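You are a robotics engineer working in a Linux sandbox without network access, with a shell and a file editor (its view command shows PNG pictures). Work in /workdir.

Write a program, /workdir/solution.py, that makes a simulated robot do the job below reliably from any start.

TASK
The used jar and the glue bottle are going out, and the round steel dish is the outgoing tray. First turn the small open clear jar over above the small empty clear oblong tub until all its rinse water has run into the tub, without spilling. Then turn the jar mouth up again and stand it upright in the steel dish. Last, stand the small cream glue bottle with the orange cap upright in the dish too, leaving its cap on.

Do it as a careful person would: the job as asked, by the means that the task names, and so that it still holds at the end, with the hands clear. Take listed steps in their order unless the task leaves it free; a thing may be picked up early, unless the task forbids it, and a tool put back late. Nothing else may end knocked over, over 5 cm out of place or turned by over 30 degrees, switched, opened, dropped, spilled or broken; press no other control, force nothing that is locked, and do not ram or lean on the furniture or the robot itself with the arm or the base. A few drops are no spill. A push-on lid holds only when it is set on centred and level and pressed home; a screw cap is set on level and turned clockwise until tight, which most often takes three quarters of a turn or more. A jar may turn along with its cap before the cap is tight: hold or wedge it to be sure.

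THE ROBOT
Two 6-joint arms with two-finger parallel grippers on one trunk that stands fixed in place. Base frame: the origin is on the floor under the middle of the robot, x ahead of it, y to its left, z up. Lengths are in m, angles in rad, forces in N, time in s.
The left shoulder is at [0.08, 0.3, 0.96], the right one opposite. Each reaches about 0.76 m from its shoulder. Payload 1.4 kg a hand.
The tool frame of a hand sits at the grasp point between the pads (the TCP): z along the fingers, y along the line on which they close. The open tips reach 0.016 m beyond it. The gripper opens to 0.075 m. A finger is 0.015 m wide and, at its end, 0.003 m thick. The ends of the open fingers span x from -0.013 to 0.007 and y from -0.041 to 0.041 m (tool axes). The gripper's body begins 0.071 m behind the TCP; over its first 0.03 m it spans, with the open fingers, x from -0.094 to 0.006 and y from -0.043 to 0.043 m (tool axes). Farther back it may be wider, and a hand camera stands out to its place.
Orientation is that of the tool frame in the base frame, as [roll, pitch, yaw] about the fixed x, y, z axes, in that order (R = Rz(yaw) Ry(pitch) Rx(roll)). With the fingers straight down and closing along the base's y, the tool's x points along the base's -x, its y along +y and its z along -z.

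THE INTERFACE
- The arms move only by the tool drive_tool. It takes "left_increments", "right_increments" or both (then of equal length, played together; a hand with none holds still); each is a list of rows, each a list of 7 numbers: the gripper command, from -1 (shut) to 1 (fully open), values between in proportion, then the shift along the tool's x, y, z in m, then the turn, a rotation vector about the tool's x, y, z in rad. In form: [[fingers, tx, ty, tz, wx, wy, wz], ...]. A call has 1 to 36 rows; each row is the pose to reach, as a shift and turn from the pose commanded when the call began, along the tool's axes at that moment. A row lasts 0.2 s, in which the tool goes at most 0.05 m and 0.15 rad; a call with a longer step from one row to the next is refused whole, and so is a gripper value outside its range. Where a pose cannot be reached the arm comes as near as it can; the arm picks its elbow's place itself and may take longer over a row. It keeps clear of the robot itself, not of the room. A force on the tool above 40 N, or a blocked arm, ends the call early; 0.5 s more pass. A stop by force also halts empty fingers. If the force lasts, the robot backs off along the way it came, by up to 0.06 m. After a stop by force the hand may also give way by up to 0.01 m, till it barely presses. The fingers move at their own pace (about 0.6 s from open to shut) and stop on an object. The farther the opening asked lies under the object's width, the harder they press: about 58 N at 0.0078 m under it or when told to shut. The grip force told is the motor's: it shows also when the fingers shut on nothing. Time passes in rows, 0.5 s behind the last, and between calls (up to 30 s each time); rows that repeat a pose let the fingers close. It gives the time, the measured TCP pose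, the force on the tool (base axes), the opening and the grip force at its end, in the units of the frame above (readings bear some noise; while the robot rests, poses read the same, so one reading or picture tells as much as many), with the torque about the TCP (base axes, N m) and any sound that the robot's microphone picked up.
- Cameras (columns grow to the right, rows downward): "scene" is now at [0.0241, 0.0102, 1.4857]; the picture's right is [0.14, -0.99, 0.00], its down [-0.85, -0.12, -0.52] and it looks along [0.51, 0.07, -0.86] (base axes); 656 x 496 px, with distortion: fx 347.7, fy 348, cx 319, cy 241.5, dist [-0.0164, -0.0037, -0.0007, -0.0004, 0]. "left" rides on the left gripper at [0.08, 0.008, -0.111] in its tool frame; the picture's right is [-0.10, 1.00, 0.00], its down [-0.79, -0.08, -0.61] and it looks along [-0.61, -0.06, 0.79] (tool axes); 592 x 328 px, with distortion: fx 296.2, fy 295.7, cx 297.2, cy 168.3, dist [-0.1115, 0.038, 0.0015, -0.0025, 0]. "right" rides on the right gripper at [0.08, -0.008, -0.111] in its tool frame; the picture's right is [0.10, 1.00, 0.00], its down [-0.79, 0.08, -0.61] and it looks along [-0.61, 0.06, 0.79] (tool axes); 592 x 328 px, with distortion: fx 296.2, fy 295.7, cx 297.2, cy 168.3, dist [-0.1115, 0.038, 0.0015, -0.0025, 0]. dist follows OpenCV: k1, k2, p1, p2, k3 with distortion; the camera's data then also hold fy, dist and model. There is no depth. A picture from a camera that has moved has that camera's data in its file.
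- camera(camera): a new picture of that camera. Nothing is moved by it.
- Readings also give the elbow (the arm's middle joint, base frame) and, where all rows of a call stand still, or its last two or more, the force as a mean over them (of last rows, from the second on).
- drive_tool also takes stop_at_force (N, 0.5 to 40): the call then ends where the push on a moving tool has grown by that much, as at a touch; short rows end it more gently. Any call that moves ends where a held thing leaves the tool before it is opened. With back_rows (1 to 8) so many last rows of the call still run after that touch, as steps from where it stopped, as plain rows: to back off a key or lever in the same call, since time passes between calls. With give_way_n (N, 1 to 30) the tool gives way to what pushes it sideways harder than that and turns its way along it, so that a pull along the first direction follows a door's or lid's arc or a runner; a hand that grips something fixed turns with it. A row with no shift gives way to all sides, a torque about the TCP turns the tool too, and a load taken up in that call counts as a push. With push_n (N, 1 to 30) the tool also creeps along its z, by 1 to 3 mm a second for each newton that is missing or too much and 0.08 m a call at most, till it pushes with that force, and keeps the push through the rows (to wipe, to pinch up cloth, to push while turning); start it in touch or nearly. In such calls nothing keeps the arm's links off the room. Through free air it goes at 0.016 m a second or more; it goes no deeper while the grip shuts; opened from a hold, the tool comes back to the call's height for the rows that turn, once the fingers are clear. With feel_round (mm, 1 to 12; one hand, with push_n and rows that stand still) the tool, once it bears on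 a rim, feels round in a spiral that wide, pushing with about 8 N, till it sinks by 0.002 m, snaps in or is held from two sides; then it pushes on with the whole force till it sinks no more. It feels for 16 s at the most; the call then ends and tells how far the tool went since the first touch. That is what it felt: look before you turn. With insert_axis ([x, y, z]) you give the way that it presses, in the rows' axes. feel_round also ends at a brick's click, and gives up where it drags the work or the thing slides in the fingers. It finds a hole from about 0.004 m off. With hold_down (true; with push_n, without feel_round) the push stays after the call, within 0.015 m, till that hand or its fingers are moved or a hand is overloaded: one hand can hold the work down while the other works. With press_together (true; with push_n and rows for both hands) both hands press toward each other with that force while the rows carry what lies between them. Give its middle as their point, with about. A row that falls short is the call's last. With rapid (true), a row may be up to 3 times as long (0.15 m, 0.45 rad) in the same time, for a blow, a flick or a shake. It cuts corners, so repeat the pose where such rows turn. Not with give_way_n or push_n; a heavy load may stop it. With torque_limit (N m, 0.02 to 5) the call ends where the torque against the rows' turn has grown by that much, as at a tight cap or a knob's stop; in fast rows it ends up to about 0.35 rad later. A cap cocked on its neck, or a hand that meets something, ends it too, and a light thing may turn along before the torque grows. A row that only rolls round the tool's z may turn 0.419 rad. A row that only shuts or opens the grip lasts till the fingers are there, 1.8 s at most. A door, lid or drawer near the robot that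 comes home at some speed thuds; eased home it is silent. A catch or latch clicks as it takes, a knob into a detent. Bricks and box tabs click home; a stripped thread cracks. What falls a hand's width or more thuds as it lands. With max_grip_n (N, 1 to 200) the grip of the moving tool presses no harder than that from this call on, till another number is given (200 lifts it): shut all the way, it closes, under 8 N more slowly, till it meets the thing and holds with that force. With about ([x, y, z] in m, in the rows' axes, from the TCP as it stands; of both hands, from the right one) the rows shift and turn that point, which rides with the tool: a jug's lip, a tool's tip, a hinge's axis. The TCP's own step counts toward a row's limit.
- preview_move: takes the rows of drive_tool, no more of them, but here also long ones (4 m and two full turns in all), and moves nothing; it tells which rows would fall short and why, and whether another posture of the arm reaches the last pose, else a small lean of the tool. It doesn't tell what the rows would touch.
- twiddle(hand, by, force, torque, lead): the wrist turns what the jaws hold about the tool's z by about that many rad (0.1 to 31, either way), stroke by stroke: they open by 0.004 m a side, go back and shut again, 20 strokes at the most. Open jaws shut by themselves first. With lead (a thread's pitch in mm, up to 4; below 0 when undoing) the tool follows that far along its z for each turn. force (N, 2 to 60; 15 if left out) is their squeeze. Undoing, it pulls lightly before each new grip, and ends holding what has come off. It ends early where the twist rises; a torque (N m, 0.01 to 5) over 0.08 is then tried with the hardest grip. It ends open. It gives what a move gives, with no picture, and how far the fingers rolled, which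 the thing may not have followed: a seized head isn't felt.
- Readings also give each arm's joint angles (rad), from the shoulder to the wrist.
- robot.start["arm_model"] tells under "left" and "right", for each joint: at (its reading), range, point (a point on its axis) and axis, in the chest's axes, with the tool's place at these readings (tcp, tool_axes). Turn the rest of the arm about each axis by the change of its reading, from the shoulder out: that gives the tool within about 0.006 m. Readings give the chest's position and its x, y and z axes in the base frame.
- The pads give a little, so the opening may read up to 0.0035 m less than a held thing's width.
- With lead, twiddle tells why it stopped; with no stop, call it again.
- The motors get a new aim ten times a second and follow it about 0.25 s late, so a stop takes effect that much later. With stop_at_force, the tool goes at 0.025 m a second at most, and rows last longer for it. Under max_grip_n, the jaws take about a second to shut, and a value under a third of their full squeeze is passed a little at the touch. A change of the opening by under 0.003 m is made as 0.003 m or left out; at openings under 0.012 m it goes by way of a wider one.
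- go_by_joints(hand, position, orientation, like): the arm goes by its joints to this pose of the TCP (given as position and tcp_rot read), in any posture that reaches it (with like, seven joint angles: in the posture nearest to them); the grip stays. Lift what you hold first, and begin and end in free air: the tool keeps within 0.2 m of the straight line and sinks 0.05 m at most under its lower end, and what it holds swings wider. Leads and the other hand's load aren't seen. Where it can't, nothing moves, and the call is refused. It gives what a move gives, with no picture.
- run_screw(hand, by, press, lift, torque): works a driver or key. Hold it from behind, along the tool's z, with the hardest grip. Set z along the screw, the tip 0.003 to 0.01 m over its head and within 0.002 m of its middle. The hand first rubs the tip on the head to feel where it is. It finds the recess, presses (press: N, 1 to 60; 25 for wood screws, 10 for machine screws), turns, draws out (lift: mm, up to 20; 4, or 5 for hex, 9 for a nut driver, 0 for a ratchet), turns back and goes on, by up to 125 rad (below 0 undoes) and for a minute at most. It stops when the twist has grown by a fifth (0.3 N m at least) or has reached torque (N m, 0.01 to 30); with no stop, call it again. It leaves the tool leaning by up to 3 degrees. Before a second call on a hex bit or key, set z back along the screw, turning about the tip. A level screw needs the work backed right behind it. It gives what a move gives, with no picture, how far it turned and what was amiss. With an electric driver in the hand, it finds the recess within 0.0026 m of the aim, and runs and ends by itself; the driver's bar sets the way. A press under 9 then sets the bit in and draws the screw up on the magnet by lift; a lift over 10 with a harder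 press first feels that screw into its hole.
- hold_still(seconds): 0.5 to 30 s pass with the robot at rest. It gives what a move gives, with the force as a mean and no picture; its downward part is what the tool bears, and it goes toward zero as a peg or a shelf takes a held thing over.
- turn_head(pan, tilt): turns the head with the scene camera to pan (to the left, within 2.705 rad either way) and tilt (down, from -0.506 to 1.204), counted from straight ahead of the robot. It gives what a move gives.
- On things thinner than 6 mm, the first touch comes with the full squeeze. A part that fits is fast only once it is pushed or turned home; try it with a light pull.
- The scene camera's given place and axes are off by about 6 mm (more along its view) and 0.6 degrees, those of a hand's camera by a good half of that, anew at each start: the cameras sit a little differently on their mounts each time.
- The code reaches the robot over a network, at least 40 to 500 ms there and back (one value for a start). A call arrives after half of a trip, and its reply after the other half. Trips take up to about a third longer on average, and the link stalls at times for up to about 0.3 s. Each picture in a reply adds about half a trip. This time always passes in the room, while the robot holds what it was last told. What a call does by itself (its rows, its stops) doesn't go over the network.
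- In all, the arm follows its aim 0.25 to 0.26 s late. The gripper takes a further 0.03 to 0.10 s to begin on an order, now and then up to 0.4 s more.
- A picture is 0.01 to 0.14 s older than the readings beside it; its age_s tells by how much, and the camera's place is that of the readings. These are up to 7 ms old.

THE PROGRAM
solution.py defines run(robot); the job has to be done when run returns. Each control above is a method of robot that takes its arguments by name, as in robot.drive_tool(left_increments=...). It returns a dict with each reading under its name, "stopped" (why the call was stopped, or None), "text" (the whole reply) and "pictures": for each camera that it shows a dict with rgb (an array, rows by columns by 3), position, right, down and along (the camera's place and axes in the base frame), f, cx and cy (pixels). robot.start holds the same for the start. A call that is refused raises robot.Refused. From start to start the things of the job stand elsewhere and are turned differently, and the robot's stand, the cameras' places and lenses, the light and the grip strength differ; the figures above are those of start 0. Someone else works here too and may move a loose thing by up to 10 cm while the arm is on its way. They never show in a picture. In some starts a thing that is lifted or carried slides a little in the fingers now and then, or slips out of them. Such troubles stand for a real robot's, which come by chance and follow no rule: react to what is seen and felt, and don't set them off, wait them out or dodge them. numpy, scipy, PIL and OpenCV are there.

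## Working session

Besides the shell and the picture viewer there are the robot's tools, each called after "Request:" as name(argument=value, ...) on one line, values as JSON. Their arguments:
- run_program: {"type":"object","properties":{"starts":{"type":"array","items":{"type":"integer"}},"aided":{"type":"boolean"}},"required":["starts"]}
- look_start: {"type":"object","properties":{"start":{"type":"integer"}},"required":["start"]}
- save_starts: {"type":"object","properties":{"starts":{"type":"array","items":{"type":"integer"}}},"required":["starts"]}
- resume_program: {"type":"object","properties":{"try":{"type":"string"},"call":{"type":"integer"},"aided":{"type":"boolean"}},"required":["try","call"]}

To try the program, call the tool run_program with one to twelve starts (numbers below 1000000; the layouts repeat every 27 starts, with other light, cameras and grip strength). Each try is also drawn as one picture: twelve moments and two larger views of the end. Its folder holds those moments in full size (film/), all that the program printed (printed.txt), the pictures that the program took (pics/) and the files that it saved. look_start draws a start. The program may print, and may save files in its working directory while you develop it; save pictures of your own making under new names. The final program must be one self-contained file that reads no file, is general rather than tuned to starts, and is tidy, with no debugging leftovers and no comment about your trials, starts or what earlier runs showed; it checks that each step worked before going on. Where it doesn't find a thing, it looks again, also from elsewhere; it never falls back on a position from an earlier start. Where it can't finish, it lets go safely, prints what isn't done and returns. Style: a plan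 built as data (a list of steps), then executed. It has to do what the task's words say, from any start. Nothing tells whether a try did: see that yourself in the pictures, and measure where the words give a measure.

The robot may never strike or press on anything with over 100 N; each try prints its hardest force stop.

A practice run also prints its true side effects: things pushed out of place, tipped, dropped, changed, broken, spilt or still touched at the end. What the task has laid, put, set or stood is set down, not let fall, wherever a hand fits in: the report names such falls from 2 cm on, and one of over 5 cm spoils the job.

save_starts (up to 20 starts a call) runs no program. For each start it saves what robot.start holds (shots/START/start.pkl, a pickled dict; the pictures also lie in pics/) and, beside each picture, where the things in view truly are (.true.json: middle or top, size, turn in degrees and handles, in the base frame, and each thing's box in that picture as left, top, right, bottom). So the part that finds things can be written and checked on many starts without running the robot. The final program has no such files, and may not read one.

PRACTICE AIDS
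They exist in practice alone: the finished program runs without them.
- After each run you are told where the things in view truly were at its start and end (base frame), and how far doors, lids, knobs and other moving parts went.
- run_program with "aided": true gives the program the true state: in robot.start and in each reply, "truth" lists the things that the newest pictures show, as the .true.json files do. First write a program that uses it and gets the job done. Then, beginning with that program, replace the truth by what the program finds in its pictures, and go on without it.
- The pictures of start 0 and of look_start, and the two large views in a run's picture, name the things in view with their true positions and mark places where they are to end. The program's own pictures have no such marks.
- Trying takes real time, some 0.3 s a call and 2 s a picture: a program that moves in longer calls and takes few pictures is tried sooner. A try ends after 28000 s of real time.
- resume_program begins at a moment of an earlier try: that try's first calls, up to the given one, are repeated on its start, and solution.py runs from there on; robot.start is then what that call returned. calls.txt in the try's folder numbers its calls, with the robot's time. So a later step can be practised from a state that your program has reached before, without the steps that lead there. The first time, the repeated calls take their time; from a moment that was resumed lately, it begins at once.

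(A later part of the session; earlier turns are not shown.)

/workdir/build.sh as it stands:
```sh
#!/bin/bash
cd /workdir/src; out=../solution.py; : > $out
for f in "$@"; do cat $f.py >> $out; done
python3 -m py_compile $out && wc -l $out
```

```bash
cd /workdir && cat src/e_plan.py src/f_job.py
```

```text
# ---------------------------------------------------------------------------- choosing poses

@dataclass
class Kind:
    """How a thing is handled. A pitch over 90 degrees puts the hand camera above the thing."""
    radius: float
    height: float
    grip_height: float
    pitches: tuple
    release: float      # opening of the fingers when it is let go
    off_centre: float   # how far from the middle of the dish it is to stand


KINDS = {
    "jar": Kind(JAR_RADIUS, JAR_HEIGHT, 0.034, (rad(120),), MAX_OPENING, 0.021),
    "bottle": Kind(BOTTLE_RADIUS, BOTTLE_HEIGHT, 0.062, tuple(np.radians([110, 100, 120, 90])), 0.054, 0.037),
}
AZIMUTHS = np.radians(np.arange(-180.0, 180.0, 5.0))
JOINT_SLACK = rad(5)
MARGIN = 0.03       # kept from everything while the arm goes by its readings alone
SAG = 0.024         # of the stretched arm under its command
THROW = 0.017       # how far the stream carries beyond the lip
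FULL_TILTS = np.radians([142, 138, 134])
SAFE_TILT = rad(68)     # up to which no water runs out
SWINGS, FIRST_PITCHES = np.radians([0, 15, 30]), np.radians([50, 40, 32, 26, 21, 17])


@dataclass
class Load:
    """A thing in the fingers: the middle of its foot and its upward axis, in tool axes."""
    name: str
    foot: np.ndarray
    axis: np.ndarray
    origin: tuple = None    # where its foot stood, and the tool axes when it was taken
    wet: bool = False

    def grip_height(self):
        return -self.foot @ self.axis

    def pitch(self):
        """The pitch of the tool at which the thing is upright."""
        return math.atan2(-self.axis[2], -self.axis[0])

    def axes(self):
        """Axes of the thing: its y is nearest to the line on which the fingers close."""
        across = unit(np.cross((0, 1, 0), self.axis))
        return np.c_[across, np.cross(self.axis, across), self.axis]

    def balls(self):
        kind = KINDS[self.name]
        around = heading(np.linspace(0, 2 * math.pi, 8, endpoint=False)) @ self.axes().T
        balls = [(*(self.foot + h * self.axis), kind.radius)
                 for h in np.linspace(kind.radius, kind.height - kind.radius, 3)]
        for h, r in ((0.007, kind.radius - 0.006), (kind.height - 0.007, 0.6 * kind.radius)):
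            balls += [(*point, 0.007) for point in self.foot + h * self.axis + r * around]
        return np.array(balls)


def best_stance(arm, p, pitch, opening, blocks, lift=0.10):
    """The tool axes with the given pitch that have the most room at point p and above it,
    and a merit: the gap in m, less a little for a joint near its limit."""
    R = tool_rotation(AZIMUTHS, pitch)
    low, high = arm.posture(p, R), arm.posture(p + lift * UP, R)
    slack = np.minimum(arm.slack(low), arm.slack(high))
    usable = np.flatnonzero(slack > JOINT_SLACK)
    if not len(usable):
        return -1.0, None
    balls = hand_balls(opening)
    gap = np.minimum(clearance(arm, low[usable], balls, blocks), clearance(arm, high[usable], balls, blocks))
    merit = 0.02 * np.tanh(gap / 0.02) + 0.001 * np.tanh(gap / 0.05) - 0.006 * np.exp(-slack[usable] / rad(8))
    return merit.max(), R[usable[merit.argmax()]]


def dish_stance(arm, places, name, spot, pitch, grip_height):
    """The best stance for setting a thing down at a spot in the dish. The rim counts as a
    little lower than it is, since the fingers always pass close over it."""
    blocks = obstacles(places, without=(name, "dish"))
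    blocks.append(drum(places["dish"], DISH_RADIUS, TABLE_Z + DISH_HEIGHT - 0.006, hole=DISH_RADIUS - 0.006))
    return best_stance(arm, np.r_[spot[:2], DISH_FLOOR_Z + grip_height], pitch, KINDS[name].release, blocks, 0.08)


def bottle_spot(places):
    """The middle of the room that the jar leaves on the dish's floor."""
    away = (places["dish"] - places["jar"])[:2]
    off = np.linalg.norm(away)
    along = np.clip((JAR_RADIUS - off + DISH_FLOOR_RADIUS) / 2, 0.03, DISH_FLOOR_RADIUS - BOTTLE_RADIUS - 0.002)
    return places["dish"][:2] + away / max(off, 1e-6) * along


def jar_side(arm, places, pitch, grip_height):
    """The way from the middle of the dish to the jar's spot that suits both set-downs best."""
    def merit(angle):
        spot = places["dish"][:2] + KINDS["jar"].off_centre * heading(angle)[:2]
        after = {**places, "jar": np.r_[spot, DISH_FLOOR_Z, 0]}
        jar = dish_stance(arm, places, "jar", spot, pitch, grip_height)[0]
        bottle = max(dish_stance(arm, after, "bottle", bottle_spot(after), tilt, KINDS["bottle"].grip_height)[0]
                     - view_cost(tilt) for tilt in KINDS["bottle"].pitches)
        return min(jar, bottle) + 0.2 * (jar + bottle)
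    return heading(max(AZIMUTHS[::3], key=merit))[:2]


def view_cost(pitch):
    """A small handicap for a pitch at which the hand camera sees the thing from the side."""
    return 0.005 * (1 - math.cos(rad(110) - pitch))


def column(arm, p, R, level):
    """Postures from a pose straight up to a level, as far as the joints allow."""
    q = arm.posture(np.linspace(p, p + UP * max(level - p[2], 0), 9), R)
    slack = arm.slack(q)
    return q[np.logical_and.accumulate(slack >= min(slack[0], rad(1)))]


def route(arm, start, goal, balls, blocks):
    """Postures from pose start to pose goal: straight up, across by the joints, straight down,
    no higher than it takes to keep the margin."""
    best = (-math.inf, None)
    for level in min(start[0][2], goal[0][2]) + np.arange(0, 0.2, 0.015):
        rise, fall = column(arm, *start, level), column(arm, *goal, level)[::-1]
        across = np.linspace(rise[-1], fall[0], 25)
        gap = clearance(arm, across, balls, blocks).min()
        if gap > best[0] + 0.002:
            best = (gap, np.vstack([rise, across, fall]))
        if gap > MARGIN:
            break
    if best[0] < 0.004:
        raise Trouble("no free way for the arm")
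    return best[1]


def vantages(arm, p, R, balls, blocks):
    """The free tool points round and above p."""
    points = p + UP * 0.03 + lattice((0.09, 0.09, 0.03), (0.03,) * 3)
    q = arm.posture(points, R)
    return points[(arm.slack(q) > JOINT_SLACK) & (clearance(arm, q, balls, blocks) > MARGIN)]


def pour_rotations(arm, spot, swing=0.0, first_pitch=rad(50), last_pitch=0.0):
    """Tool axes for a pour: the wrist rolls the jar over sideways while it pitches up."""
    s = np.linspace(0, 1, 31)
    bearing = math.atan2(*(spot[:2] - arm.base[:2])[::-1])
    return tool_rotation(bearing + swing * (1 - s), first_pitch + (last_pitch - first_pitch) * s ** 1.3, 0.0,
                         (rad(105) - swing / 2) * np.maximum(1 - 1.2 * s, 0))


def pour_points(arm, spot, load, R, balls, blocks):
    """The commanded points that aim the stream at a spot in the tub, from as low as is safe,
    while the tool turns through R; and a cost, which is endless if the arm can't do that."""
    axis = R @ load.axis
    tilt = np.arccos(axis[:, 2])
    if tilt[0] > SAFE_TILT:
        return None, math.inf
    lip = R @ load.foot + JAR_HEIGHT * axis + NECK_RADIUS * unit(axis * axis[:, 2:] - UP)
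    throw = np.interp(tilt, np.radians([60, 88]), (0, THROW))[:, None] * axis
    p = np.c_[spot[:2] - (lip + throw)[:, :2], -lip[:, 2]]
    heights = TABLE_Z + TUB_HEIGHT + np.arange(0.03, 0.19, 0.006)
    columns = p[:, None] + heights[:, None] * UP
    fits = arm.slack(arm.posture(columns + SAG * UP, R[:, None])) > JOINT_SLACK
    if fits.any(1).all():
        fits &= clearance(arm, arm.posture(columns, R[:, None]), balls, blocks) > MARGIN
    height = np.pad(heights[fits.argmax(1)], 3, "edge")
    height = np.convolve(np.lib.stride_tricks.sliding_window_view(height, 3).max(1), np.ones(5) / 5, "valid")
    p[:, 2] += height + SAG
    q = arm.posture(p, R)
    if not fits.any(1).all() or arm.slack(q).min() < rad(2):
        return None, math.inf
    flowing, bend = (tilt > rad(75)) & (tilt < rad(112)), arm.joints(q)[:, 2].min()
    return p, height[flowing].mean() + 0.02 * tilt[0] + 0.15 * math.exp(-bend / rad(12))


def pour_path(arm, tub, load, balls, blocks):
    """The best tool points and axes that turn the jar from a safe lean to upside down,
    aiming at the middle of the tub or a little toward one of its ends; at need a little short of it."""
    for short, full_tilt in itertools.product((0, 0.008, 0.016), FULL_TILTS):
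        paths = []
        for along, swing, first_pitch in itertools.product((0, -0.026, 0.026), SWINGS, FIRST_PITCHES):
            spot = tub[:3] + along * heading(tub[3]) + short * unit(arm.base - tub[:3])
            R = pour_rotations(arm, spot, swing, first_pitch, math.pi - full_tilt - math.asin(-load.axis[2]))
            p, cost = pour_points(arm, spot, load, R, balls, blocks)
            paths.append((cost + 0.01 * swing + 0.3 * abs(along), p, R))
        cost, p, R = min(paths, key=lambda path: path[0])
        if cost < math.inf:
            return p, R
    raise Trouble("the tub is out of reach for pouring")


# ---------------------------------------------------------------------------- the job

class Job:
    """The steps of the plan. Each can be begun again after trouble."""

    def __init__(self, robot):
        self.robot, self.hand = robot, Hand(robot)
        self.arm, self.eyes = self.hand.arm, Eyes(robot, self.hand)
        self.home = self.aside = (self.hand.p + 0.08 * UP, self.hand.R)    # aside: out of the head's view
        self.places = {}
        self.seats = {}     # of the things that stand in the dish, the place counted from the dish's
        self.load = None
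        self.emptied = False

    # -------- moving

    def balls(self):
        return self.hand.balls(self.load)

    def blocks(self):
        return obstacles(self.places, without=[self.load.name] if self.load else [])

    def travel(self, p, R):
        goal = p, self.arm.within_limits(p, R)
        self.hand.follow(*self.arm.pose(route(self.arm, self.hand.aim, goal, self.balls(), self.blocks())))

    def rise(self):
        """Lift the hand and its load above everything that stands on the table."""
        balls = self.balls()
        lowest = (self.hand.p[2] + balls[:, :3] @ self.hand.R[2] - balls[:, 3]).min()
        if lowest < CLEAR_Z:
            self.hand.shift(UP * (CLEAR_Z - lowest), 0.08)

    # -------- looking

    def loose(self):
        """The things that should stand on the table."""
        return [name for name in FROM_AFAR if name not in self.seats and not (self.load and self.load.name == name)]

    def survey(self, view=None):
        self.eyes.survey(view or self.eyes.from_head(self.load), self.places, self.loose())
        if "dish" in self.places:
            self.places.update({name: self.places["dish"] + seat for name, seat in self.seats.items()})

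    def find(self, *names):
        """Make sure that the places of these things are known: look with the head at several angles,
        with the arm out of the way, and then with the hand camera, in the dish and over the table."""
        def missing():
            return [name for name in ("table", *names) if name not in self.places]

        for pan, tilt in HEAD_ANGLES:
            if missing():
                self.robot.turn_head(pan=pan, tilt=tilt)
                self.survey()
            if missing() and "table" in self.places:
                self.travel(*self.aside)
        for name in missing():
            if name in KINDS and "dish" in self.places and not self.load:
                for seat in self.seen_in_dish({name: ON_FLOOR}, 0.045).values():
                    self.places[name] = self.places["dish"] + seat
        for lookout in LOOKOUTS:
            if missing() and "table" in self.places:
                self.travel(self.places["table"][:3] + lookout, self.home[1])
                self.eyes.look(self.load)
                self.survey(self.eyes.from_hand(self.hand.p, self.hand.R))
        if missing():
            raise Trouble(f"the {missing()[0]} is not to be seen")

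    def sightings(self, name, p, R):
        """Go to one point after another near p from which the hand camera sees a thing well, and measure it."""
        points = vantages(self.arm, p, R, self.balls(), self.blocks())
        for _ in range(3):
            if not len(points):
                return
            merit = self.eyes.share_seen(name, self.places[name], points, R) - 3 * np.linalg.norm(points - p, axis=1)
            point = points[merit.argmax()]
            points = points[np.linalg.norm(points - point, axis=1) > 0.04]
            self.travel(point, R)
            self.watch()
            self.eyes.look(self.load)
            seen = self.eyes.calibrate(name, self.places)
            if seen is not None:
                yield seen

    def sight(self, name, p, R):
        for seen in self.sightings(name, p, R):
            return seen
        del self.places[name]
        raise Trouble(f"the hand camera does not find the {name}")

    def seen_in_dish(self, seats, reach):
        """The measured seats of those things that stand upright within reach of the given ones."""
        found = {}
        for dish in self.sightings("dish", self.places["dish"][:3] + 0.17 * UP, self.hand.aim[1]):
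            for name in seats.keys() - found.keys():
                seen = self.eyes.measure(name, dish + seats[name], reach)
                if seen is not None:
                    found[name] = ON_FLOOR + (seen - dish) * (1, 1, 0, 0)
            if len(found) == len(seats):
                break
        return found

    def watch(self):
        """See with the head that nothing has been moved since it last looked."""
        now = dict(self.places)
        self.eyes.survey(self.eyes.from_head(self.load), now, self.loose())
        for name in now.keys() & self.places.keys():
            if np.linalg.norm((now[name] - self.places[name])[:2]) > 0.015:
                raise Trouble(f"the {name} has been moved")

    def check(self, name, seen):
        """Measure a thing again from where the hand now is, unless it is out of sight."""
        self.eyes.look(self.load)
        if self.eyes.share_seen(name, seen, [self.hand.p], self.hand.R)[0] < 0.3:
            return seen
        seen = self.eyes.measure(name, seen)
        if seen is None:
            raise Trouble(f"the {name} is no longer where it was")
        return seen

    def come_down(self, name, seen, goal, heights, way=UP):
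        """Lower the hand by stations, which lie along a way, toward the pose that goal gives
        for a thing's measured place."""
        for height in heights:
            for _ in range(3):
                p, R = goal(seen)
                self.hand.reach(p + height * way, R)
                seen = self.check(name, seen)
                miss = goal(seen)[0] + height * way - self.hand.p
                error = max(np.linalg.norm(miss[:2]) / (0.003 + 0.04 * height), abs(miss[2]) / (0.007 + 0.12 * height))
                if error < 1:
                    break
            if error > 2:
                raise Trouble(f"the hand does not settle over the {name}")
        return seen

    # -------- handling

    def grasp_axes(self, name):
        """The tool axes for a grasp; for the bottle, with a pitch that suits the dish as well."""
        kind, blocks = KINDS[name], obstacles(self.places, without=[name])
        options = []
        for pitch in kind.pitches:
            merit, R = best_stance(self.arm, self.places[name][:3] + UP * kind.grip_height, pitch, MAX_OPENING, blocks)
            if self.seats:
                spot = bottle_spot(self.places)
                merit = min(merit, dish_stance(self.arm, self.places, name, spot, pitch, kind.grip_height)[0])
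            options.append((merit - view_cost(pitch), R))
        merit, R = max(options, key=lambda option: option[0])
        if merit < -0.004:
            raise Trouble(f"there is no room to grasp the {name}")
        return R

    def holds(self, name):
        return abs(self.hand.width - 2 * KINDS[name].radius) < 0.005

    def check_grip(self):
        """Put the load back, to be taken anew, if it has slid far in the fingers."""
        name = self.load.name
        if not self.holds(name) or self.load.grip_height() > KINDS[name].grip_height + 0.016:
            self.put_back()
            raise Trouble(f"the {name} slid in the fingers")

    def take(self, name):
        if self.load:
            return
        self.find(name, "dish")
        kind = KINDS[name]
        R = self.grasp_axes(name)
        grip = UP * kind.grip_height + 0.003 * unit(R[:, 0] * (1, 1, 0))    # the pads lie behind the tool point
        self.hand.grip(MAX_OPENING)
        seen = self.sight(name, self.places[name][:3] + grip + 0.10 * UP, R)
        seen = self.come_down(name, seen, lambda place: (place[:3] + grip, R), (0.10, 0.045, 0))
        foot, axis = (np.array([seen[:3] - self.hand.p, UP]) @ self.hand.R) * (1, 0, 1)
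        self.hand.grip(0, GRIP_FORCE)
        if not self.holds(name):
            self.hand.grip(MAX_OPENING)
            raise Trouble(f"the fingers missed the {name}")
        self.load = Load(name, foot, unit(axis), (seen[:3], self.hand.R), name == "jar" and not self.emptied)
        self.rise()
        self.aside = self.hand.aim
        self.eyes.look(self.load)
        self.check_grip()

    def pour(self):
        self.take("jar")
        self.find("tub")
        tub = self.places["tub"]
        seen = self.sight("tub", tub[:3] + 0.17 * UP, pour_rotations(self.arm, tub)[0])
        for _ in range(3):
            foot, tub = self.load.foot, (seen + self.places["tub"]) / 2
            points, rotations = pour_path(self.arm, tub, self.load, self.balls(), self.blocks())
            self.travel(points[0], rotations[0])
            self.watch()
            seen = self.check("tub", seen)
            if np.linalg.norm(self.load.foot - foot) < 0.005 and np.linalg.norm((seen - tub)[:2]) < 0.012:
                break
        else:
            raise Trouble("the jar does not come to lie over the tub")
        self.check_grip()
        try:
            self.hand.follow(points, rotations, spin=0.11, dwell=15)
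            tilt = math.acos((self.hand.R @ self.load.axis)[2])
        finally:    # however far it got, the jar is turned back over the tub
            last = (rotations * self.hand.aim[1]).sum((1, 2)).argmax()
            self.hand.follow(points[last::-1], rotations[last::-1])
        self.travel(*self.aside)
        self.eyes.look(self.load)
        if tilt < FULL_TILTS[-1] - rad(5) or self.load.wet:
            raise Trouble("there is still water in the jar")
        self.emptied, self.eyes.shapes["jar"] = True, EMPTY_JAR

    def set_down(self, z):
        """Lower the load in small steps till it bears, which should be with the tool at height z; let go."""
        free = min(self.hand.lag()[2], -0.002)
        for _ in range(16):
            before = self.hand.p[2]
            self.hand.shift(-0.0035 * UP, 0.03)
            pressed = free - self.hand.lag()[2]
            if before - self.hand.p[2] < 0.0012 and pressed > (0.003 if self.hand.p[2] < z + 0.007 else 0.008):
                break
        if abs(self.hand.p[2] - z) > 0.02:
            raise Trouble(f"the {self.load.name} does not come to stand")
        self.hand.shift(max(pressed, 0.003) * UP, 0.03)
        self.hand.grip(KINDS[self.load.name].release)
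        self.load, self.aside = None, self.home
        self.hand.shift(0.11 * UP, 0.08)

    def put_back(self):
        """Stand the load where it was taken from."""
        foot, R = self.load.origin
        R = uprighting(R @ self.load.axis) @ R
        p = foot - R @ self.load.foot
        self.travel(p + 0.07 * UP, R)
        for height in (0.05, 0.015):
            self.hand.reach(p + height * UP, R)
        self.set_down(p[2])

    def stand(self, name):
        if name not in self.seats:
            self.take(name)
            self.find("dish")
            load, places = self.load, self.places
            grip_height, way = load.grip_height(), UP
            if name == "jar":
                seat = KINDS[name].off_centre * jar_side(self.arm, places, load.pitch(), grip_height)
            else:
                seat = bottle_spot(places) - places["dish"][:2]
                way = np.r_[0.12 * unit(seat), 1]   # slants in from the side away from the jar
            stance = dish_stance(self.arm, places, name, places["dish"][:2] + seat, load.pitch(), grip_height)[1]
            if stance is None:
                raise Trouble("the dish is out of reach")
            seat = ON_FLOOR + np.r_[seat, 0, 0]

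            def goal(dish):
                return (dish + seat)[:3] - self.hand.R @ load.foot, uprighting(stance @ load.axis) @ stance

            R = goal(places["dish"])[1]
            seen = self.sight("dish", (places["dish"] + seat)[:3] - R @ load.foot + 0.10 * UP, R)
            seen = self.come_down("dish", seen, goal, (0.10, 0.05, 0.015), way)
            self.set_down(goal(seen)[0][2])
            self.seats[name] = seat
            self.places[name] = self.places["dish"] + seat
        self.confirm()

    def confirm(self):
        """See that what has been set down stands upright in the dish, and note where."""
        self.find("dish")
        found = self.seen_in_dish(self.seats, 0.015)
        for name in self.seats:
            if name not in found:
                raise Trouble(f"the {name} is not seen to stand in the dish")
            self.seats[name], self.places[name] = found[name], self.places["dish"] + found[name]

    def withdraw(self):
        self.travel(*self.home)

    # -------- after trouble

    def recover(self):
        """Open fingers that have lost their load, get out of the way and look at the table again."""
        self.hand.read(self.robot.hold_still(seconds=0.5))
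        if self.load and self.hand.width < KINDS[self.load.name].radius:
            self.load, self.aside = None, self.home
            self.hand.grip(MAX_OPENING)
        self.rise()
        self.travel(*self.aside)
        self.survey()

    def give_up(self):
        if self.load:
            self.put_back()
        self.withdraw()


HEAD_ANGLES = [(0.2, 1.0), (0.35, 0.9), (0.05, 1.1), (0.2, 1.0)]
LOOKOUTS = [(-0.03, -0.07, 0.21), (-0.04, -0.21, 0.21)]     # from the table's corner
ON_FLOOR = np.array([0, 0, DISH_FLOOR_Z - TABLE_Z, 0])      # the seat in the middle of the dish
CLEAR_Z = TABLE_Z + 0.13
GRIP_FORCE = 45.0
ATTEMPTS = 5

PLAN = [
    ("find the things", Job.find, "jar", "tub", "dish", "bottle"),
    ("take the jar", Job.take, "jar"),
    ("empty the jar into the tub", Job.pour),
    ("stand the jar in the dish", Job.stand, "jar"),
    ("take the glue bottle", Job.take, "bottle"),
    ("stand the glue bottle in the dish", Job.stand, "bottle"),
    ("draw the hand back", Job.withdraw),
]


def succeeds(robot, what, action, *arguments):
    try:
        action(*arguments)
    except (Trouble, robot.Refused) as trouble:
        print(f"Trouble while trying to {what}: {trouble}")
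        return False
    return True


def run(robot):
    job = Job(robot)
    for index, (what, step, *arguments) in enumerate(PLAN):
        for _ in range(ATTEMPTS):
            if succeeds(robot, what, step, job, *arguments):
                break
            succeeds(robot, "recover", job.recover)
        else:
            succeeds(robot, "let go safely", job.give_up)
            print("Not done:", "; ".join(step[0] for step in PLAN[index:]))
            return
    print("Done: the jar is emptied and stands in the dish with the glue bottle.")
```

```bash
cd /workdir && cat src/c_see.py src/c_shapes.py
```

```text
# ---------------------------------------------------------------------------- matching shapes

class View:
    """A picture as two cues, log brightness and log red over blue, with its camera."""

    def __init__(self, picture):
        self.p = np.array(picture["position"], float)
        self.R = Rotation.from_matrix(np.c_[picture["right"], picture["down"], picture["along"]]).as_matrix()
        self.focal = np.array([picture["f"], picture.get("fy", picture["f"])])
        self.centre = np.array([picture["cx"], picture["cy"]])
        self.dist = picture.get("dist", np.zeros(5))
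        rgb = cv2.GaussianBlur(picture["rgb"].astype(np.float32), (0, 0), 0.8) + 6
        self.cues = np.dstack([np.log(rgb.mean(2)), np.log(rgb[..., 0] / rgb[..., 2])])

    def placed(self, p, R):
        """The same picture with its camera at p, with axes R."""
        other = copy.copy(self)
        other.p, other.R = p, R
        return other

    def within(self, p, R):
        """The same view, told in the axes R at p."""
        return self.placed(R.T @ (self.p - p), R.T @ self.R)

    def project(self, points):
        local = ((points - self.p) @ self.R).astype(np.float32)
        depth = np.maximum(local[..., 2], 1e-3)
        x, y = local[..., 0] / depth, local[..., 1] / depth
        k1, k2, p1, p2, k3 = map(float, self.dist)
        square = np.minimum(x * x + y * y, 2.5)
        bulge = 1 + square * (k1 + square * (k2 + square * k3))
        bent = [x * bulge + 2 * p1 * x * y + p2 * (square + 2 * x * x),
                y * bulge + 2 * p2 * x * y + p1 * (square + 2 * y * y)]
        return (np.stack(bent, -1) * self.focal + self.centre).astype(np.float32)

    def sample(self, points):
        """Cues at points (poses by points by 3); not a number where they are out of sight."""
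        return cv2.remap(self.cues, self.project(points), None, cv2.INTER_LINEAR, borderValue=(math.nan, math.nan))

    def hide(self, centres, radii):
        """Blank out the hull of some balls."""
        around = heading(np.linspace(0, 2 * math.pi, 12, endpoint=False)) @ self.R.T
        rims = self.project(np.asarray(centres)[:, None] + np.reshape(radii, (-1, 1, 1)) * around)
        hull = cv2.convexHull(np.clip(rims, -3000, 3000).reshape(-1, 2).round().astype(np.int32))
        cv2.fillConvexPoly(self.cues, hull, (math.nan, math.nan))

    def balance(self, corner):
        """Count the cues from the colour of the table top that begins at this corner."""
        x, y = np.meshgrid(np.linspace(0.02, 0.4, 20), np.linspace(-0.36, -0.02, 20))
        self.cues -= np.nanmedian(self.sample(corner[:3] + np.dstack([x, y, 0 * x])), (0, 1))


# Tests of an edge. Each takes a function that gives the cues some steps across the edge
# (outward) and along it, and rates every point of the edge from -1 to 1.

def soft(x):
    return x / (1 + np.abs(x))


def change(a, b):
    return soft(np.linalg.norm((a - b) / np.float32([0.15, 0.12]), axis=-1))


def contrast(at):
    return change(at(-1), at(1))


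def sharp(at):
    return contrast(at) - change(at(0, -1), at(0, 1))


def cooler(at):
    return soft((at(1) - at(-1))[..., 1] / 0.06)


def warmer(at):
    return -cooler(at)


def lighter(at):
    return soft((at(-1) - at(1))[..., 0] / 0.15)


def stripe(cue, floor=-1.0):
    """The test for a thin line that stands out to both sides by this much brightness and warmth."""
    def test(at):
        middle, scale = at(0), np.float32(cue) / np.dot(cue, cue)
        return soft(np.maximum(np.minimum((middle - at(-1.3)) @ scale, (middle - at(1.3)) @ scale), floor))
    return test


def patch(colour, tolerance):
    """The test for the rim of a patch with this brightness and warmth, counted from the table's."""
    def likeness(cues):
        return 1 / (1 + (((cues - np.float32(colour)) / np.float32(tolerance)) ** 2).sum(-1))
    return lambda at: likeness(at(-1)) - likeness(at(1))


def hoop(height, half, corner=None, count=32):
    """Points round a level circle or rounded rectangle, and their outward normals."""
    half = np.broadcast_to(half, 2)
    corner = half[0] if corner is None else corner
    normals = heading(np.linspace(0, 2 * math.pi, 720) + 1e-4)
    points = normals * corner + np.sign(normals) * np.r_[half - corner, 0] + UP * height
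    along = np.r_[0, np.cumsum(np.linalg.norm(np.diff(points, axis=0), axis=1))]
    at = (np.arange(count) + 0.5) / count * along[-1]
    points, normals = ([np.interp(at, along, column) for column in part.T] for part in (points, normals))
    return np.transpose(points), unit(np.transpose(normals))


def line(start, end, normal, count=20):
    return np.linspace(start, end, count), np.tile(normal, (count, 1))


@dataclass
class Edge:
    """A line by which a thing shows, and the test for it. With a lower hoop as well, it is the
    outline of the wall between the two; ends tells how much its top, sides and foot count."""
    test: callable
    upper: tuple
    lower: tuple = None
    ends: tuple = (1, 1, 1)
    weight: float = 1.0

    def seen_from(self, eyes):
        """Points, outward normals and weights, for eyes given in the thing's axes."""
        points, normals = self.upper
        if self.lower is None:
            return points, normals, np.full((len(eyes), len(points)), self.weight / len(points))
        lower, (top, sides, foot) = self.lower[0], self.ends
        facing = np.cross(np.cross(UP, normals), points - lower)
        front = eyes @ facing.T > (facing * points).sum(1)
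        parts = [(np.where(front[..., None], lower, points), np.where(front[..., None], self.lower[1], normals),
                  np.where(front, foot, top))]
        turning = front.astype(int) - np.roll(front, 1, 1)
        steps = np.linspace(0.1, 0.9, 5)[:, None]
        for k in (turning.argmax(1), turning.argmin(1)):
            side = lower[k, None] + steps * (points - lower)[k, None]
            parts.append((side, np.broadcast_to(normals[k, None], side.shape),
                          np.repeat(front.any(1)[:, None] * sides, len(steps), 1)))
        points, normals, weights = map(np.hstack, zip(*parts))
        return points, normals, self.weight * weights / np.maximum(weights.sum(1, keepdims=True), 1e-6)


@dataclass
class Sighting:
    foot: np.ndarray
    R: np.ndarray
    pose: np.ndarray
    score: float


@dataclass
class Shape:
    """The edges of a thing. A pose of it is the place of its foot, its yaw, and its lean
    about x and y; it leans about the point at the height of its plainest edge."""
    edges: list
    least: float        # the lowest score at which it counts as found
    pivot: float = 0.0
    enough: float = 1.0     # with this share of it in sight, the hidden rest is partly excused
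    doubt: float = rad(3)   # of the lean that a sighting gives

    def frames(self, poses):
        R = turn(0, poses[..., 4]) @ turn(1, poses[..., 5]) @ turn(2, poses[..., 3])
        return poses[..., :3] + self.pivot * (UP - R[..., 2]), R

    def match(self, view, poses, pixels):
        """For each pose, how well the picture shows the edges there, and what share of them is in sight."""
        feet, R = self.frames(poses)
        eyes, back = ((view.p - feet)[:, None] @ R)[:, 0], np.swapaxes(R, 1, 2)
        total = seen = 0
        for edge in self.edges:
            points, normals, weights = edge.seen_from(eyes)
            points, normals = feet[:, None] + points @ back, normals @ back
            step = pixels / view.focal[0] * ((points - view.p) @ view.R[:, 2:])
            outward, onward = step * normals, step * np.cross(R[:, None, :, 2], normals)
            values = edge.test(lambda across, along=0: view.sample(points + across * outward + along * onward))
            total, seen = total + np.nansum(values * weights, 1), seen + (np.isfinite(values) * weights).sum(1)
        whole = sum(edge.weight for edge in self.edges)
        return total / whole / np.sqrt(np.maximum(seen / whole, self.enough)), seen / whole

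    def locate(self, view, guess, spread, step, pixels=3.0):
        """Try poses in steps over guess +- spread, first the place and yaw, then the lean at the
        best spots, and refine those by sampling. Gives the best sighting, or None if it is too faint."""
        rng, step = np.random.default_rng(0), np.asarray(step, float)
        leaning = (np.arange(6) > 3) & (spread[0] > 0)
        spots, leans = guess + lattice(spread * ~leaning, step), lattice(spread * leaning, step)
        scale = np.add(spread, 1.5 * step) + 1e-9

        def rate(poses, width):
            return self.match(view, poses, width)[0] - 0.02 * (((poses - guess) / scale) ** 2)[:, [2, 4, 5]].sum(1)

        scores = np.concatenate([rate(part, pixels) for part in np.array_split(spots, len(spots) // 2000 + 1)])
        found = []
        for _ in range(4):
            pose, scatter = spots[scores.argmax()], np.diag(step)
            scores[(np.abs(spots - pose) <= 1.5 * step).all(1)] -= 1
            pose = pose + leans[rate(pose + leans, pixels).argmax()]
            for width in np.maximum(pixels * 0.85 ** np.arange(10), 1.3):
                poses = pose + rng.normal(size=(200, len(scatter))) @ scatter
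                best = poses[np.argsort(-rate(poses, width))[:24]]
                scatter = np.vstack([(best - pose) * 0.21, np.diag(step) * 0.04])
                pose = best.mean(0)
            found.append((rate(pose[None], 1.5)[0], pose))
        score, pose = max(found, key=lambda pair: pair[0])
        return Sighting(*self.frames(pose), pose, score) if score >= self.least else None


# ---------------------------------------------------------------------------- how the things look

TUB_RIM = hoop(TUB_HEIGHT - 0.002, TUB_HALF, TUB_CORNER, 48)
TUB_FOOT = hoop(0.002, (0.069, 0.034), 0.012, 48)
DISH_RIM = hoop(DISH_HEIGHT, DISH_RADIUS, count=48)
DISH_FLOOR = hoop(DISH_FLOOR_Z - TABLE_Z, DISH_FLOOR_RADIUS, count=48)
CAP_TOP, CAP_FOOT = hoop(BOTTLE_HEIGHT, CAP_RADIUS), hoop(0.091, CAP_RADIUS)
BOTTLE_WALL = hoop(0.08, BOTTLE_RADIUS), hoop(0.002, BOTTLE_RADIUS)
RING = [Edge(sharp, hoop(RING_HEIGHT, radius)) for radius in (NECK_RADIUS, RING_RADIUS)]
WATER_LINE = Edge(stripe((0, -0.06), floor=0), hoop(0.006, 0.0295))   # bluish, gone once the jar is empty
WATER = Shape([WATER_LINE], 0.17, RING_HEIGHT, 0.25)

TABLE_CORNER = Shape([Edge(cooler, line((0.02, -0.007, 0), (0.5, -0.007, 0), (0, 1, 0))),
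                      Edge(lighter, line((0.02, 0, 0), (0.5, 0, 0), (0, 1, 0))),
                      Edge(cooler, line((0.007, -0.02, 0), (0.007, -0.4, 0), (-1, 0, 0)), weight=2)], 0.55, enough=0.25)
FROM_AFAR = {
    "dish": Shape([Edge(sharp, DISH_RIM), Edge(cooler, DISH_RIM), Edge(lighter, DISH_FLOOR),
                   Edge(patch((0, -0.38), (0.6, 0.12)), DISH_FLOOR)], 0.28),
    "jar": Shape([Edge(cooler, hoop(0.053, JAR_RADIUS), hoop(0.003, JAR_RADIUS), (0, 1, 1)),
                  Edge(cooler, hoop(RING_HEIGHT, 0.028), hoop(0.06, 0.028), (1, 0, 0), 0.5),
                  Edge(stripe((0.12, -0.03)), hoop(RING_HEIGHT, 0.0252), weight=1.5)], 0.26),
    "bottle": Shape([Edge(patch((0.21, 0.18), (0.18, 0.09)), CAP_TOP, weight=2), Edge(lighter, CAP_TOP, weight=0.5),
                     Edge(warmer, CAP_TOP, CAP_FOOT, (1, 0.5, 1), 0.5),
                     Edge(patch((0, -0.08), (0.3, 0.06)), *BOTTLE_WALL, (0, 2, 0.5))], 0.18),
    "tub": Shape([Edge(cooler, TUB_RIM, TUB_FOOT), Edge(patch((0.1, -0.17), (0.3, 0.08)), TUB_RIM, TUB_FOOT)], 0.33),
}
CLOSE_UP = {
    "jar": Shape([*RING, WATER_LINE], 0.17, RING_HEIGHT, 0.25, rad(0.8)),
    "bottle": Shape([Edge(sharp, CAP_TOP), Edge(warmer, CAP_TOP, CAP_FOOT),
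                     Edge(sharp, *BOTTLE_WALL, (0, 2, 1))], 0.22, BOTTLE_HEIGHT, 0.25, rad(1.5)),
    "dish": Shape([Edge(sharp, DISH_RIM), Edge(cooler, DISH_RIM, weight=0.5), Edge(sharp, DISH_FLOOR)],
                  0.17, DISH_HEIGHT, 0.25),
    "tub": Shape([Edge(cooler, TUB_RIM, TUB_FOOT), Edge(sharp, TUB_RIM), Edge(sharp, TUB_FOOT, weight=0.5)],
                 0.19, TUB_HEIGHT, 0.25),
}
EMPTY_JAR = Shape(RING, 0.22, RING_HEIGHT, 0.25, rad(6))
IN_HAND = {
    "jar": replace(EMPTY_JAR, pivot=0.005),
    "bottle": Shape([Edge(sharp, CAP_TOP), Edge(warmer, CAP_TOP, hoop(0.088, CAP_RADIUS), (0.3, 0.3, 2)),
                     Edge(sharp, *BOTTLE_WALL, (0, 2, 1))], 0.2, 0.062, 0.25),
}

# A finger's outline for the hand camera, in tool axes, with y counted from its inner face.
FINGER_BACK = np.array([(0.007, 0.003, 0.011), (0.006, 0.0068, -0.007), (0.006, 0.023, -0.047)])
FINGER_FACE = np.array([(-0.0084, 0, 0.0135), (-0.0375, 0, -0.030)])
FINGER_ENDS = np.array([(0.007, 0, 0.015), (0.006, 0.024, -0.07), (-0.06, 0, -0.06), (-0.06, 0.024, -0.07)])
RACK = np.array([(0.007, y, z) for y in (-0.06, 0.06) for z in (-0.065, -0.1)])


def finger(points, side, opening):
    return (points + (0, opening / 2, 0)) * (1, side, 1)


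OPEN_FINGERS = Shape([Edge(contrast, line(*finger(ends, side, MAX_OPENING), (0, side * way, 0), 12))
                      for ends, way in ((FINGER_BACK[:2], 1), (FINGER_BACK[1:], 1), (FINGER_FACE, -1))
                      for side in (-1, 1)], 0.5)
```

```bash
cd /workdir && cat src/d_hand.py src/c_eyes.py; cat src/z_rec.py
```

```text
# ---------------------------------------------------------------------------- moving the hand

class Hand:
    """Drives the left hand. Its reading and its last command are kept as the robot has them;
    p, R and aim tell them as true poses in the base frame."""

    def __init__(self, robot):
        self.robot, self.arm, self.fingers = robot, Arm(robot.start), 1.0
        self.read(robot.start)
        self.command = self.reading

    def read(self, reply):
        self.reading = np.array(reply["left_position"]), Rotation.from_euler("xyz", reply["left_tcp_rot"]).as_matrix()
        self.width = reply["left_grip_width"]

    @property
    def p(self):
        return self.arm.true_pose(*self.reading)[0]

    @property
    def R(self):
        return self.arm.true_pose(*self.reading)[1]

    @property
    def aim(self):
        return self.arm.true_pose(*self.command)

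    def lag(self):
        """How far the commanded point lies from the measured one."""
        return self.aim[0] - self.p

    def balls(self, load):
        return np.vstack([hand_balls(self.width)] + ([load.balls()] if load else []))

    def drive(self, commands, **options):
        """One row for each command."""
        for first in range(0, len(commands), 36):
            batch, (p0, R0) = commands[first:first + 36], self.command
            rows = [[self.fingers, *(R0.T @ (p - p0)).tolist(), *rotvec(R0.T @ R).tolist()] for p, R in batch]
            reply = self.robot.drive_tool(left_increments=rows, **options)
            self.read(reply)
            if reply["stopped"] or "out of reach" in reply["text"]:
                self.command = self.reading
                raise Trouble(reply["stopped"] or "the arm fell short")
            self.command = batch[-1]

    def follow(self, positions, rotations, speed=0.15, spin=0.6, dwell=0):
        """Go through closely spaced poses, easing in and out; speed in m/s, spin in rad/s."""
        rotations = np.array([self.aim[1], *map(self.arm.within_limits, positions, rotations)])
        positions = np.vstack([self.aim[0], positions])
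        shifts, turns = np.diff(positions, axis=0), rotvec(np.swapaxes(rotations[:-1], 1, 2) @ rotations[1:])
        seconds = np.maximum(np.linalg.norm(shifts, axis=1) / speed, np.linalg.norm(turns, axis=1) / spin)
        clock = np.r_[0, np.cumsum(seconds + 1e-6)]
        count = math.ceil(clock[-1] / 0.2) + 2
        ramp = np.minimum(np.minimum(np.arange(1, count + 1), np.arange(count, 0, -1)), 2.0)
        commands = []
        for at in np.interp(np.cumsum(ramp) / ramp.sum() * clock[-1], clock, np.arange(len(clock))):
            k = min(int(at), len(shifts) - 1)
            p = positions[k] + (at - k) * shifts[k]
            R = rotations[k] @ Rotation.from_rotvec((at - k) * turns[k]).as_matrix()
            commands.append(self.arm.pose(self.arm.posture_as_read(p, R)))
        self.drive(commands + commands[-1:] * dwell)
        if np.linalg.norm(self.lag()) > 0.05 or np.linalg.norm(rotvec(self.aim[1].T @ self.R)) > rad(8):
            raise Trouble("something holds the arm back")

    def shift(self, by, speed=0.06):
        """Move the commanded point in a straight line. The arm's lag rides along, so the tool moves by as much."""
        p, R = self.aim
        self.follow(np.linspace(p, p + by, 9)[1:], [R] * 8, speed)

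    def reach(self, p, R, speed=0.06):
        """Bring the measured pose to p and R, making up for the soft joints.
        Gives up where the tool rests on something."""
        for _ in range(4):
            self.follow([p + self.lag()], [R @ self.R.T @ self.aim[1]], speed, 0.3)
            if (np.abs(p - self.p) < (0.002, 0.002, 0.004)).all() or self.lag()[2] < -0.011:
                return

    def grip(self, opening, force=200.0):
        self.fingers = float(np.clip(2 * opening / MAX_OPENING - 1, -1, 1))
        self.drive([self.command] * 2, max_grip_n=force)


class Eyes:
    """Finds the things on the table, and measures them with the hand camera.
    A place is the middle of a thing's foot and its yaw."""

    def __init__(self, robot, hand):
        self.robot, self.hand = robot, hand
        self.mount = View(robot.start["pictures"]["left"]).within(hand.p, hand.R)
        fingers = OPEN_FINGERS.locate(self.mount, np.zeros(6), (0.008,) * 3 + (0,) * 3, (0.002,) * 3 + (0,) * 3)
        self.lens = self.mount.p - (fingers.foot if fingers else 0)    # where the fingers show the camera to sit
        self.picture = self.mount   # the latest one of the hand camera, in tool axes
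        self.head_shift = np.zeros(3)   # of the head camera from its given place
        self.clues = []     # what the calibration goes by
        self.shapes = dict(CLOSE_UP)

    def from_hand(self, p, R):
        return self.picture.placed(p + R @ self.picture.p, R @ self.picture.R)

    def look(self, load):
        """Take a hand picture, see how the load sits in it, and blank out the fingers and the load."""
        view = View(self.robot.camera(camera="left")["pictures"]["left"])
        R = view.R @ self.mount.R.T
        self.hand.reading = view.p - R @ self.mount.p, R
        self.picture = view.placed(self.lens, self.mount.R)
        self.picture.hide(RACK, 0.002)
        if load:
            self.check_load(load)
        for side in (-1, 1):
            self.picture.hide(finger(np.vstack([FINGER_BACK, FINGER_FACE, FINGER_ENDS]), side, self.hand.width), 0.002)
        if load and load.name == "jar":
            ring = load.foot + hoop(RING_HEIGHT, 0.0255, count=16)[0] @ load.axes().T
            for piece in zip(ring, np.roll(ring, 1, 0)):
                self.picture.hide(piece, 0.004)
        elif load:
            self.picture.hide(load.foot + np.outer((0.008, 0.105), load.axis), BOTTLE_RADIUS + 0.003)

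    def check_load(self, load):
        """Follow a slide along the thing's axis and, of the jar, a swing between the pads.
        In an upright jar the water line, while there is one, shows where the foot lies as well."""
        view, swing = self.picture.within(load.foot, load.axes()), rad(1) * (load.name == "jar")
        spread, step = np.array([(0, 0, 0.036, 0, 0, 8 * swing), (0, 0.0006, 0.004, 0, rad(0.4), swing)])
        found = None
        if load.wet and (self.hand.R @ load.axis)[2] > 0.98:
            across = np.eye(6)[0]
            found = CLOSE_UP["jar"].locate(view, np.zeros(6), spread + 0.009 * across, step + 0.0015 * across)
            load.wet = bool(found) and WATER.match(view, found.pose[None], 1.5)[0][0] > WATER.least
            found = load.wet and found
        found = found or IN_HAND[load.name].locate(view, np.zeros(6), spread, step)
        if found:
            foot, axis = np.array([found.foot, found.R[:, 2]]) * (1, 0, 1) @ load.axes().T
            load.foot, load.axis = load.foot + foot, unit(axis)

    def share_seen(self, name, place, points, R):
        """What share of a thing the hand camera would see from each of these tool points."""
        poses = np.tile(np.r_[place, 0, 0], (len(points), 1))
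        poses[:, :3] -= points
        return self.shapes[name].match(self.from_hand(np.zeros(3), R), poses, 3)[1]

    def locate(self, name, place, reach, lean):
        """A sighting, in the latest hand picture, of a thing within reach of this place; or None."""
        shape, view = self.shapes[name], self.from_hand(self.hand.p, self.hand.R)
        pace = 4.5 * np.linalg.norm(place[:3] + UP * shape.pivot - view.p) / view.focal[0]
        spin = rad(3) * (name == "tub")
        return shape.locate(view, np.r_[place, 0, 0], (reach, reach, min(reach, 0.024), 2 * spin, lean, lean),
                            (pace, pace, min(3 * pace, reach / 2), spin, rad(1.5), rad(1.5)))

    def measure(self, name, place, reach=0.012):
        """The place of a thing near the given one, as the latest hand picture has it, or None."""
        found = self.locate(name, place, reach, rad(1))
        return found and found.pose[:4]

    def calibrate(self, name, places):
        """Like measure, but farther round. The thing stands upright at the place that the head gave
        for it; that tells the wrist's offsets and the head camera's shift, and so corrects all places."""
        found = self.locate(name, places[name], 0.05, rad(3 if self.clues else 7.5))
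        if found is None:
            return None
        hand, shape = self.hand, self.shapes[name]
        pivot = UP * shape.pivot
        in_tool = np.array([found.pose[:3] + pivot - hand.p, found.R[:, 2]]) @ hand.R
        self.clues.append((*hand.reading, in_tool.T, places[name][:3] + pivot - self.head_shift, shape.doubt))
        read_p, read_R, seen, by_head, doubts = map(np.array, zip(*self.clues))

        def misfit(guess):
            hand.arm.offsets[3:] = guess[:3]
            p, R = hand.arm.true_pose(read_p, read_R)
            spot, up = np.moveaxis(R @ seen, -1, 0)
            apart = p + spot - by_head - np.r_[guess[3:], 0]
            return np.r_[(apart / (0.004, 0.004, 0.006)).ravel(), (up[:, :2] / doubts[:, None]).ravel(),
                         guess[:3] / rad(2.7), guess[3:] / 0.013]

        best = least_squares(misfit, np.zeros(5), loss="soft_l1", x_scale=0.02).x
        for other, place in places.items():
            places[other] = place + np.r_[best[3:] - self.head_shift[:2], 0, 0]
        hand.arm.offsets[3:], self.head_shift[:2] = best[:3], best[3:]
        return np.r_[hand.p + hand.R @ in_tool[0] - pivot, found.pose[3]]

    def from_head(self, load):
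        """A head picture with the arm blanked out."""
        view = View(self.robot.camera(camera="scene")["pictures"]["scene"])
        view.p += self.head_shift
        arm, hand = self.hand.arm, self.hand
        q = arm.posture(hand.p, hand.R)
        joints = [arm.base + UP * 0.06, *arm.chain(q), hand.p - 0.11 * hand.R[:, 2]]
        for link in zip(joints, joints[1:]):
            view.hide(link, 0.055)
        for centre, radius in zip(*arm.balls(q, hand.balls(load))):
            view.hide([centre], radius + 0.015)
        return view

    def survey(self, view, places, names):
        """Bring the places of these things up to date. One whose place is hidden keeps it;
        one that has left its place is sought on the whole table, and forgotten if it is not found."""
        if "table" not in places:
            corner = TABLE_CORNER.locate(view, np.r_[0.31, 0.25, TABLE_Z, 0, 0, 0], (0.15, 0.15, 0, 0, 0, 0),
                                         (0.006, 0.006, 0, 0, 0, 0), 2.5)
            if corner is None:
                return
            places["table"] = np.r_[corner.foot + (0.004, -0.003, 0), 0]
        corner = places["table"][:3]
        view.balance(corner)
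        view.hide(corner + [(0.34, -0.095, 0.01), (0.39, -0.095, 0.01)], 0.025)    # the orange nozzle pack
        for name, shape in FROM_AFAR.items():
            if name in names:
                step = np.array((0.009, 0.009, 0, rad(11), 0, 0) if name == "tub" else (0.005, 0.005, 0, 0, 0, 0))
                found = None
                if name in places:
                    pose = np.r_[places[name], 0, 0]
                    if shape.match(view, pose[None], 2.5)[1][0] < 0.75:
                        continue
                    found = shape.locate(view, pose, step, step, 2.5)
                    del places[name]
                found = found or shape.locate(view, np.r_[corner + (0.22, -0.19, 0), 0, 0, 0],
                                              (0.22, 0.19, 0, rad(85) * (name == "tub"), 0, 0), step, 2.5)
                if found:
                    places[name] = found.pose[:4]
            if name in places and name != "tub":
                radius, height = {"dish": (0.066, 0.02), "jar": (0.028, 0.065), "bottle": (0.018, 0.1)}[name]
                view.hide(places[name][:3] + np.outer((0.015, height), UP), radius)




import pickle as _pk, builtins as _bi, time as _tm
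def print(*a, **k):
    with open('notes.txt', 'a') as f: _bi.print(*a, file=f)
_NAMES = {'silica gel jar': 'jar', 'small glue bottle': 'bottle', 'dry box': 'tub', 'nut dish': 'dish'}
class Rec:
    """practice recorder"""
    def __init__(self, robot):
        self.r, self.start, self.Refused, self.n, self.last, self.seen, self.calls = robot, robot.start, robot.Refused, 0, robot.start, {}, 0
        self.log, self.stack, self.job, self.pend = [], [], None, None
        self.note(robot.start)
    def note(self, rep):
        for t in rep.get('truth', []):
            if t['name'] in _NAMES:
                n = _NAMES[t['name']]
                c = np.array(t.get('centre', t.get('top'))); o = self.seen.get(n)
                held = self.job and self.job.load and self.job.load.name == n
                if o is not None and np.linalg.norm(c - o) > 0.0025 and not held: print('   * moved', n, o, '->', c, 'tilt', t.get('tilt'), 'call', self.calls)
                self.seen[n] = c
    def __getattr__(self, name):
        f = getattr(self.r, name)
        def call(**k):
            rep = f(**k); self.calls += 1
            self.note(rep)
            if 'left_position' in rep:
                self.last = rep
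                self.log.append((self.calls, name, k, {a: b for a, b in rep.items() if a != 'pictures'}))
                if rep.get('stopped'): print('   * stopped', self.calls, rep['stopped'])
                for line in rep['text'].split('\n'):
                    if 'sound' in line or 'heard' in line: print('   * ', self.calls, line[:200])
            if name == 'camera':
                self.n += 1; j = self.job
                state = dict(places=dict(j.places), seats=dict(j.seats), load=j.load and (j.load.name, j.load.foot, j.load.axis, None, j.load.wet), aim=j.hand.aim, offsets=j.arm.offsets.copy(), shift=j.eyes.head_shift.copy(), emptied=j.emptied)
                _pk.dump({'pictures': rep['pictures'], 'truth': rep.get('truth'), 'tag': '/'.join(self.stack), 'call': self.calls, 'state': state,
                          'read': {a: b for a, b in self.last.items() if a not in ('pictures', 'truth', 'arm_model')}}, open(f"p{self.n:03d}_{k['camera']}.pkl", 'wb'))
            return rep
        return call
_REC = None
def _mm(v): return np.round(np.asarray(v) * 1000).astype(int)
def _wrap(cls, name, after=None, tag=True):
    f = getattr(cls, name)
    def g(self, *a, **k):
        if tag: _REC.stack.append(name + (':' + a[0] if a and isinstance(a[0], str) else ''))
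        try: out = f(self, *a, **k)
        finally:
            if tag: _REC.stack.pop()
        if after: after(self, out, *a, **k)
        return out
    setattr(cls, name, g)
_scores = []
_locate = Shape.locate
def _loc(self, *a, **k):
    least, self.least = self.least, -9
    try: s = _locate(self, *a, **k)
    finally: self.least = least
    _scores.append(s.score)
    return s if s.score >= least else None
Shape.locate = _loc
def _measured(self, out, name, place, *a):
    tr = _REC.seen.get(name); cal = isinstance(place, dict)
    if cal: place = place[name]
    print(f"  {_REC.calls:3d} p{_REC.n:03d} {'/'.join(_REC.stack):44s} {name} sc {_scores[-1]:.2f}", 'NONE' if out is None else
          f"d {_mm((out - place)[:3])} rel {_mm(out[:3] - self.hand.p)}" + (f" true-app {_mm(tr[:2] - out[:2])}" if tr is not None else ''), 'lag', _mm(self.hand.lag()),
          f"off {np.degrees(self.hand.arm.offsets[3:]).round(1)} sh {_mm(self.head_shift[:2])}" if cal else '')
def _loaded(self, out, load):
    print(f"  {_REC.calls:3d} p{_REC.n:03d}    load sc {_scores[-1]:.2f} grip {_mm(-load.foot @ load.axes())} pitch {180 - math.degrees(math.asin(-load.axis[2])):.0f} side {math.degrees(load.axis[1]):.0f} wet {load.wet} {getattr(self, '_w', 0):.2f} w {self.hand.width}")
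_match = Shape.match
def _m(self, view, poses, pixels):
    out = _match(self, view, poses, pixels)
    if self is WATER: _REC.job.eyes._w = out[0][0]
    return out
Shape.match = _m
_survey = Eyes.survey
def _sv(self, view, places, names):
    _scores.clear(); _survey(self, view, places, names)
    print(f"  {_REC.calls:3d} p{_REC.n:03d} survey", np.round(_scores, 2), {n: (_mm(places[n][:2] - _REC.seen[n][:2]).tolist() if n in _REC.seen else _mm(places[n][:2]).tolist()) if n in places else None for n in names})
Eyes.survey = _sv
_wrap(Eyes, 'measure', _measured, False); _wrap(Eyes, 'calibrate', _measured, False); _wrap(Eyes, 'check_load', _loaded, False)
for _n in ('take', 'pour', 'stand', 'confirm', 'sight', 'watch', 'come_down', 'recover', 'find', 'give_up'): _wrap(Job, _n)
_wrap(Job, 'grasp_axes', lambda s, o, n: print('  grasp', n, round(math.degrees(math.atan2(-o[2, 2], -o[2, 0]))), 'az', round(math.degrees(math.atan2(-o[0, 1], o[1, 1])))))
_grip = Hand.grip
def _g(self, opening, *a):
    if _REC.stack and _REC.stack[-1] == 'set_down': print('  release at', _mm(self.p[2] - _REC.z), 'lag', _mm(self.lag()))
    _grip(self, opening, *a)
Hand.grip = _g
_sd = Job.set_down
def _s(self, z): _REC.z = z; _sd(self, z)
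Job.set_down = _s; _wrap(Job, 'set_down')
_init = Job.__init__
def _i(self, robot): _init(self, robot); _REC.job = self
Job.__init__ = _i
PLAN = [(w, getattr(Job, f.__name__), *a) for w, f, *a in PLAN]
_run = run
def run(robot):
    global _REC
    np.set_printoptions(precision=4, suppress=True, linewidth=200)
    _REC = Rec(robot); t0 = _tm.process_time()
    try: _run(_REC)
    finally:
        print('cpu', round(_tm.process_time() - t0), 'calls', _REC.calls, 'seats', {k: _mm(v[:2]).tolist() for k, v in _REC.job.seats.items()}, 'true', {k: _mm(_REC.seen[k][:2] - _REC.seen['dish'][:2]).tolist() for k in ('jar', 'bottle') if k in _REC.seen and 'dish' in _REC.seen})
        _pk.dump((_REC.log, {a: b for a, b in robot.start.items() if a != 'pictures'}), open('log.pkl', 'wb'))
```

```bash
cd /workdir && ./build.sh a_head b_arm c_see c_shapes d_hand c_eyes e_plan f_job z_rec
```

```text
1361 ../solution.py
```

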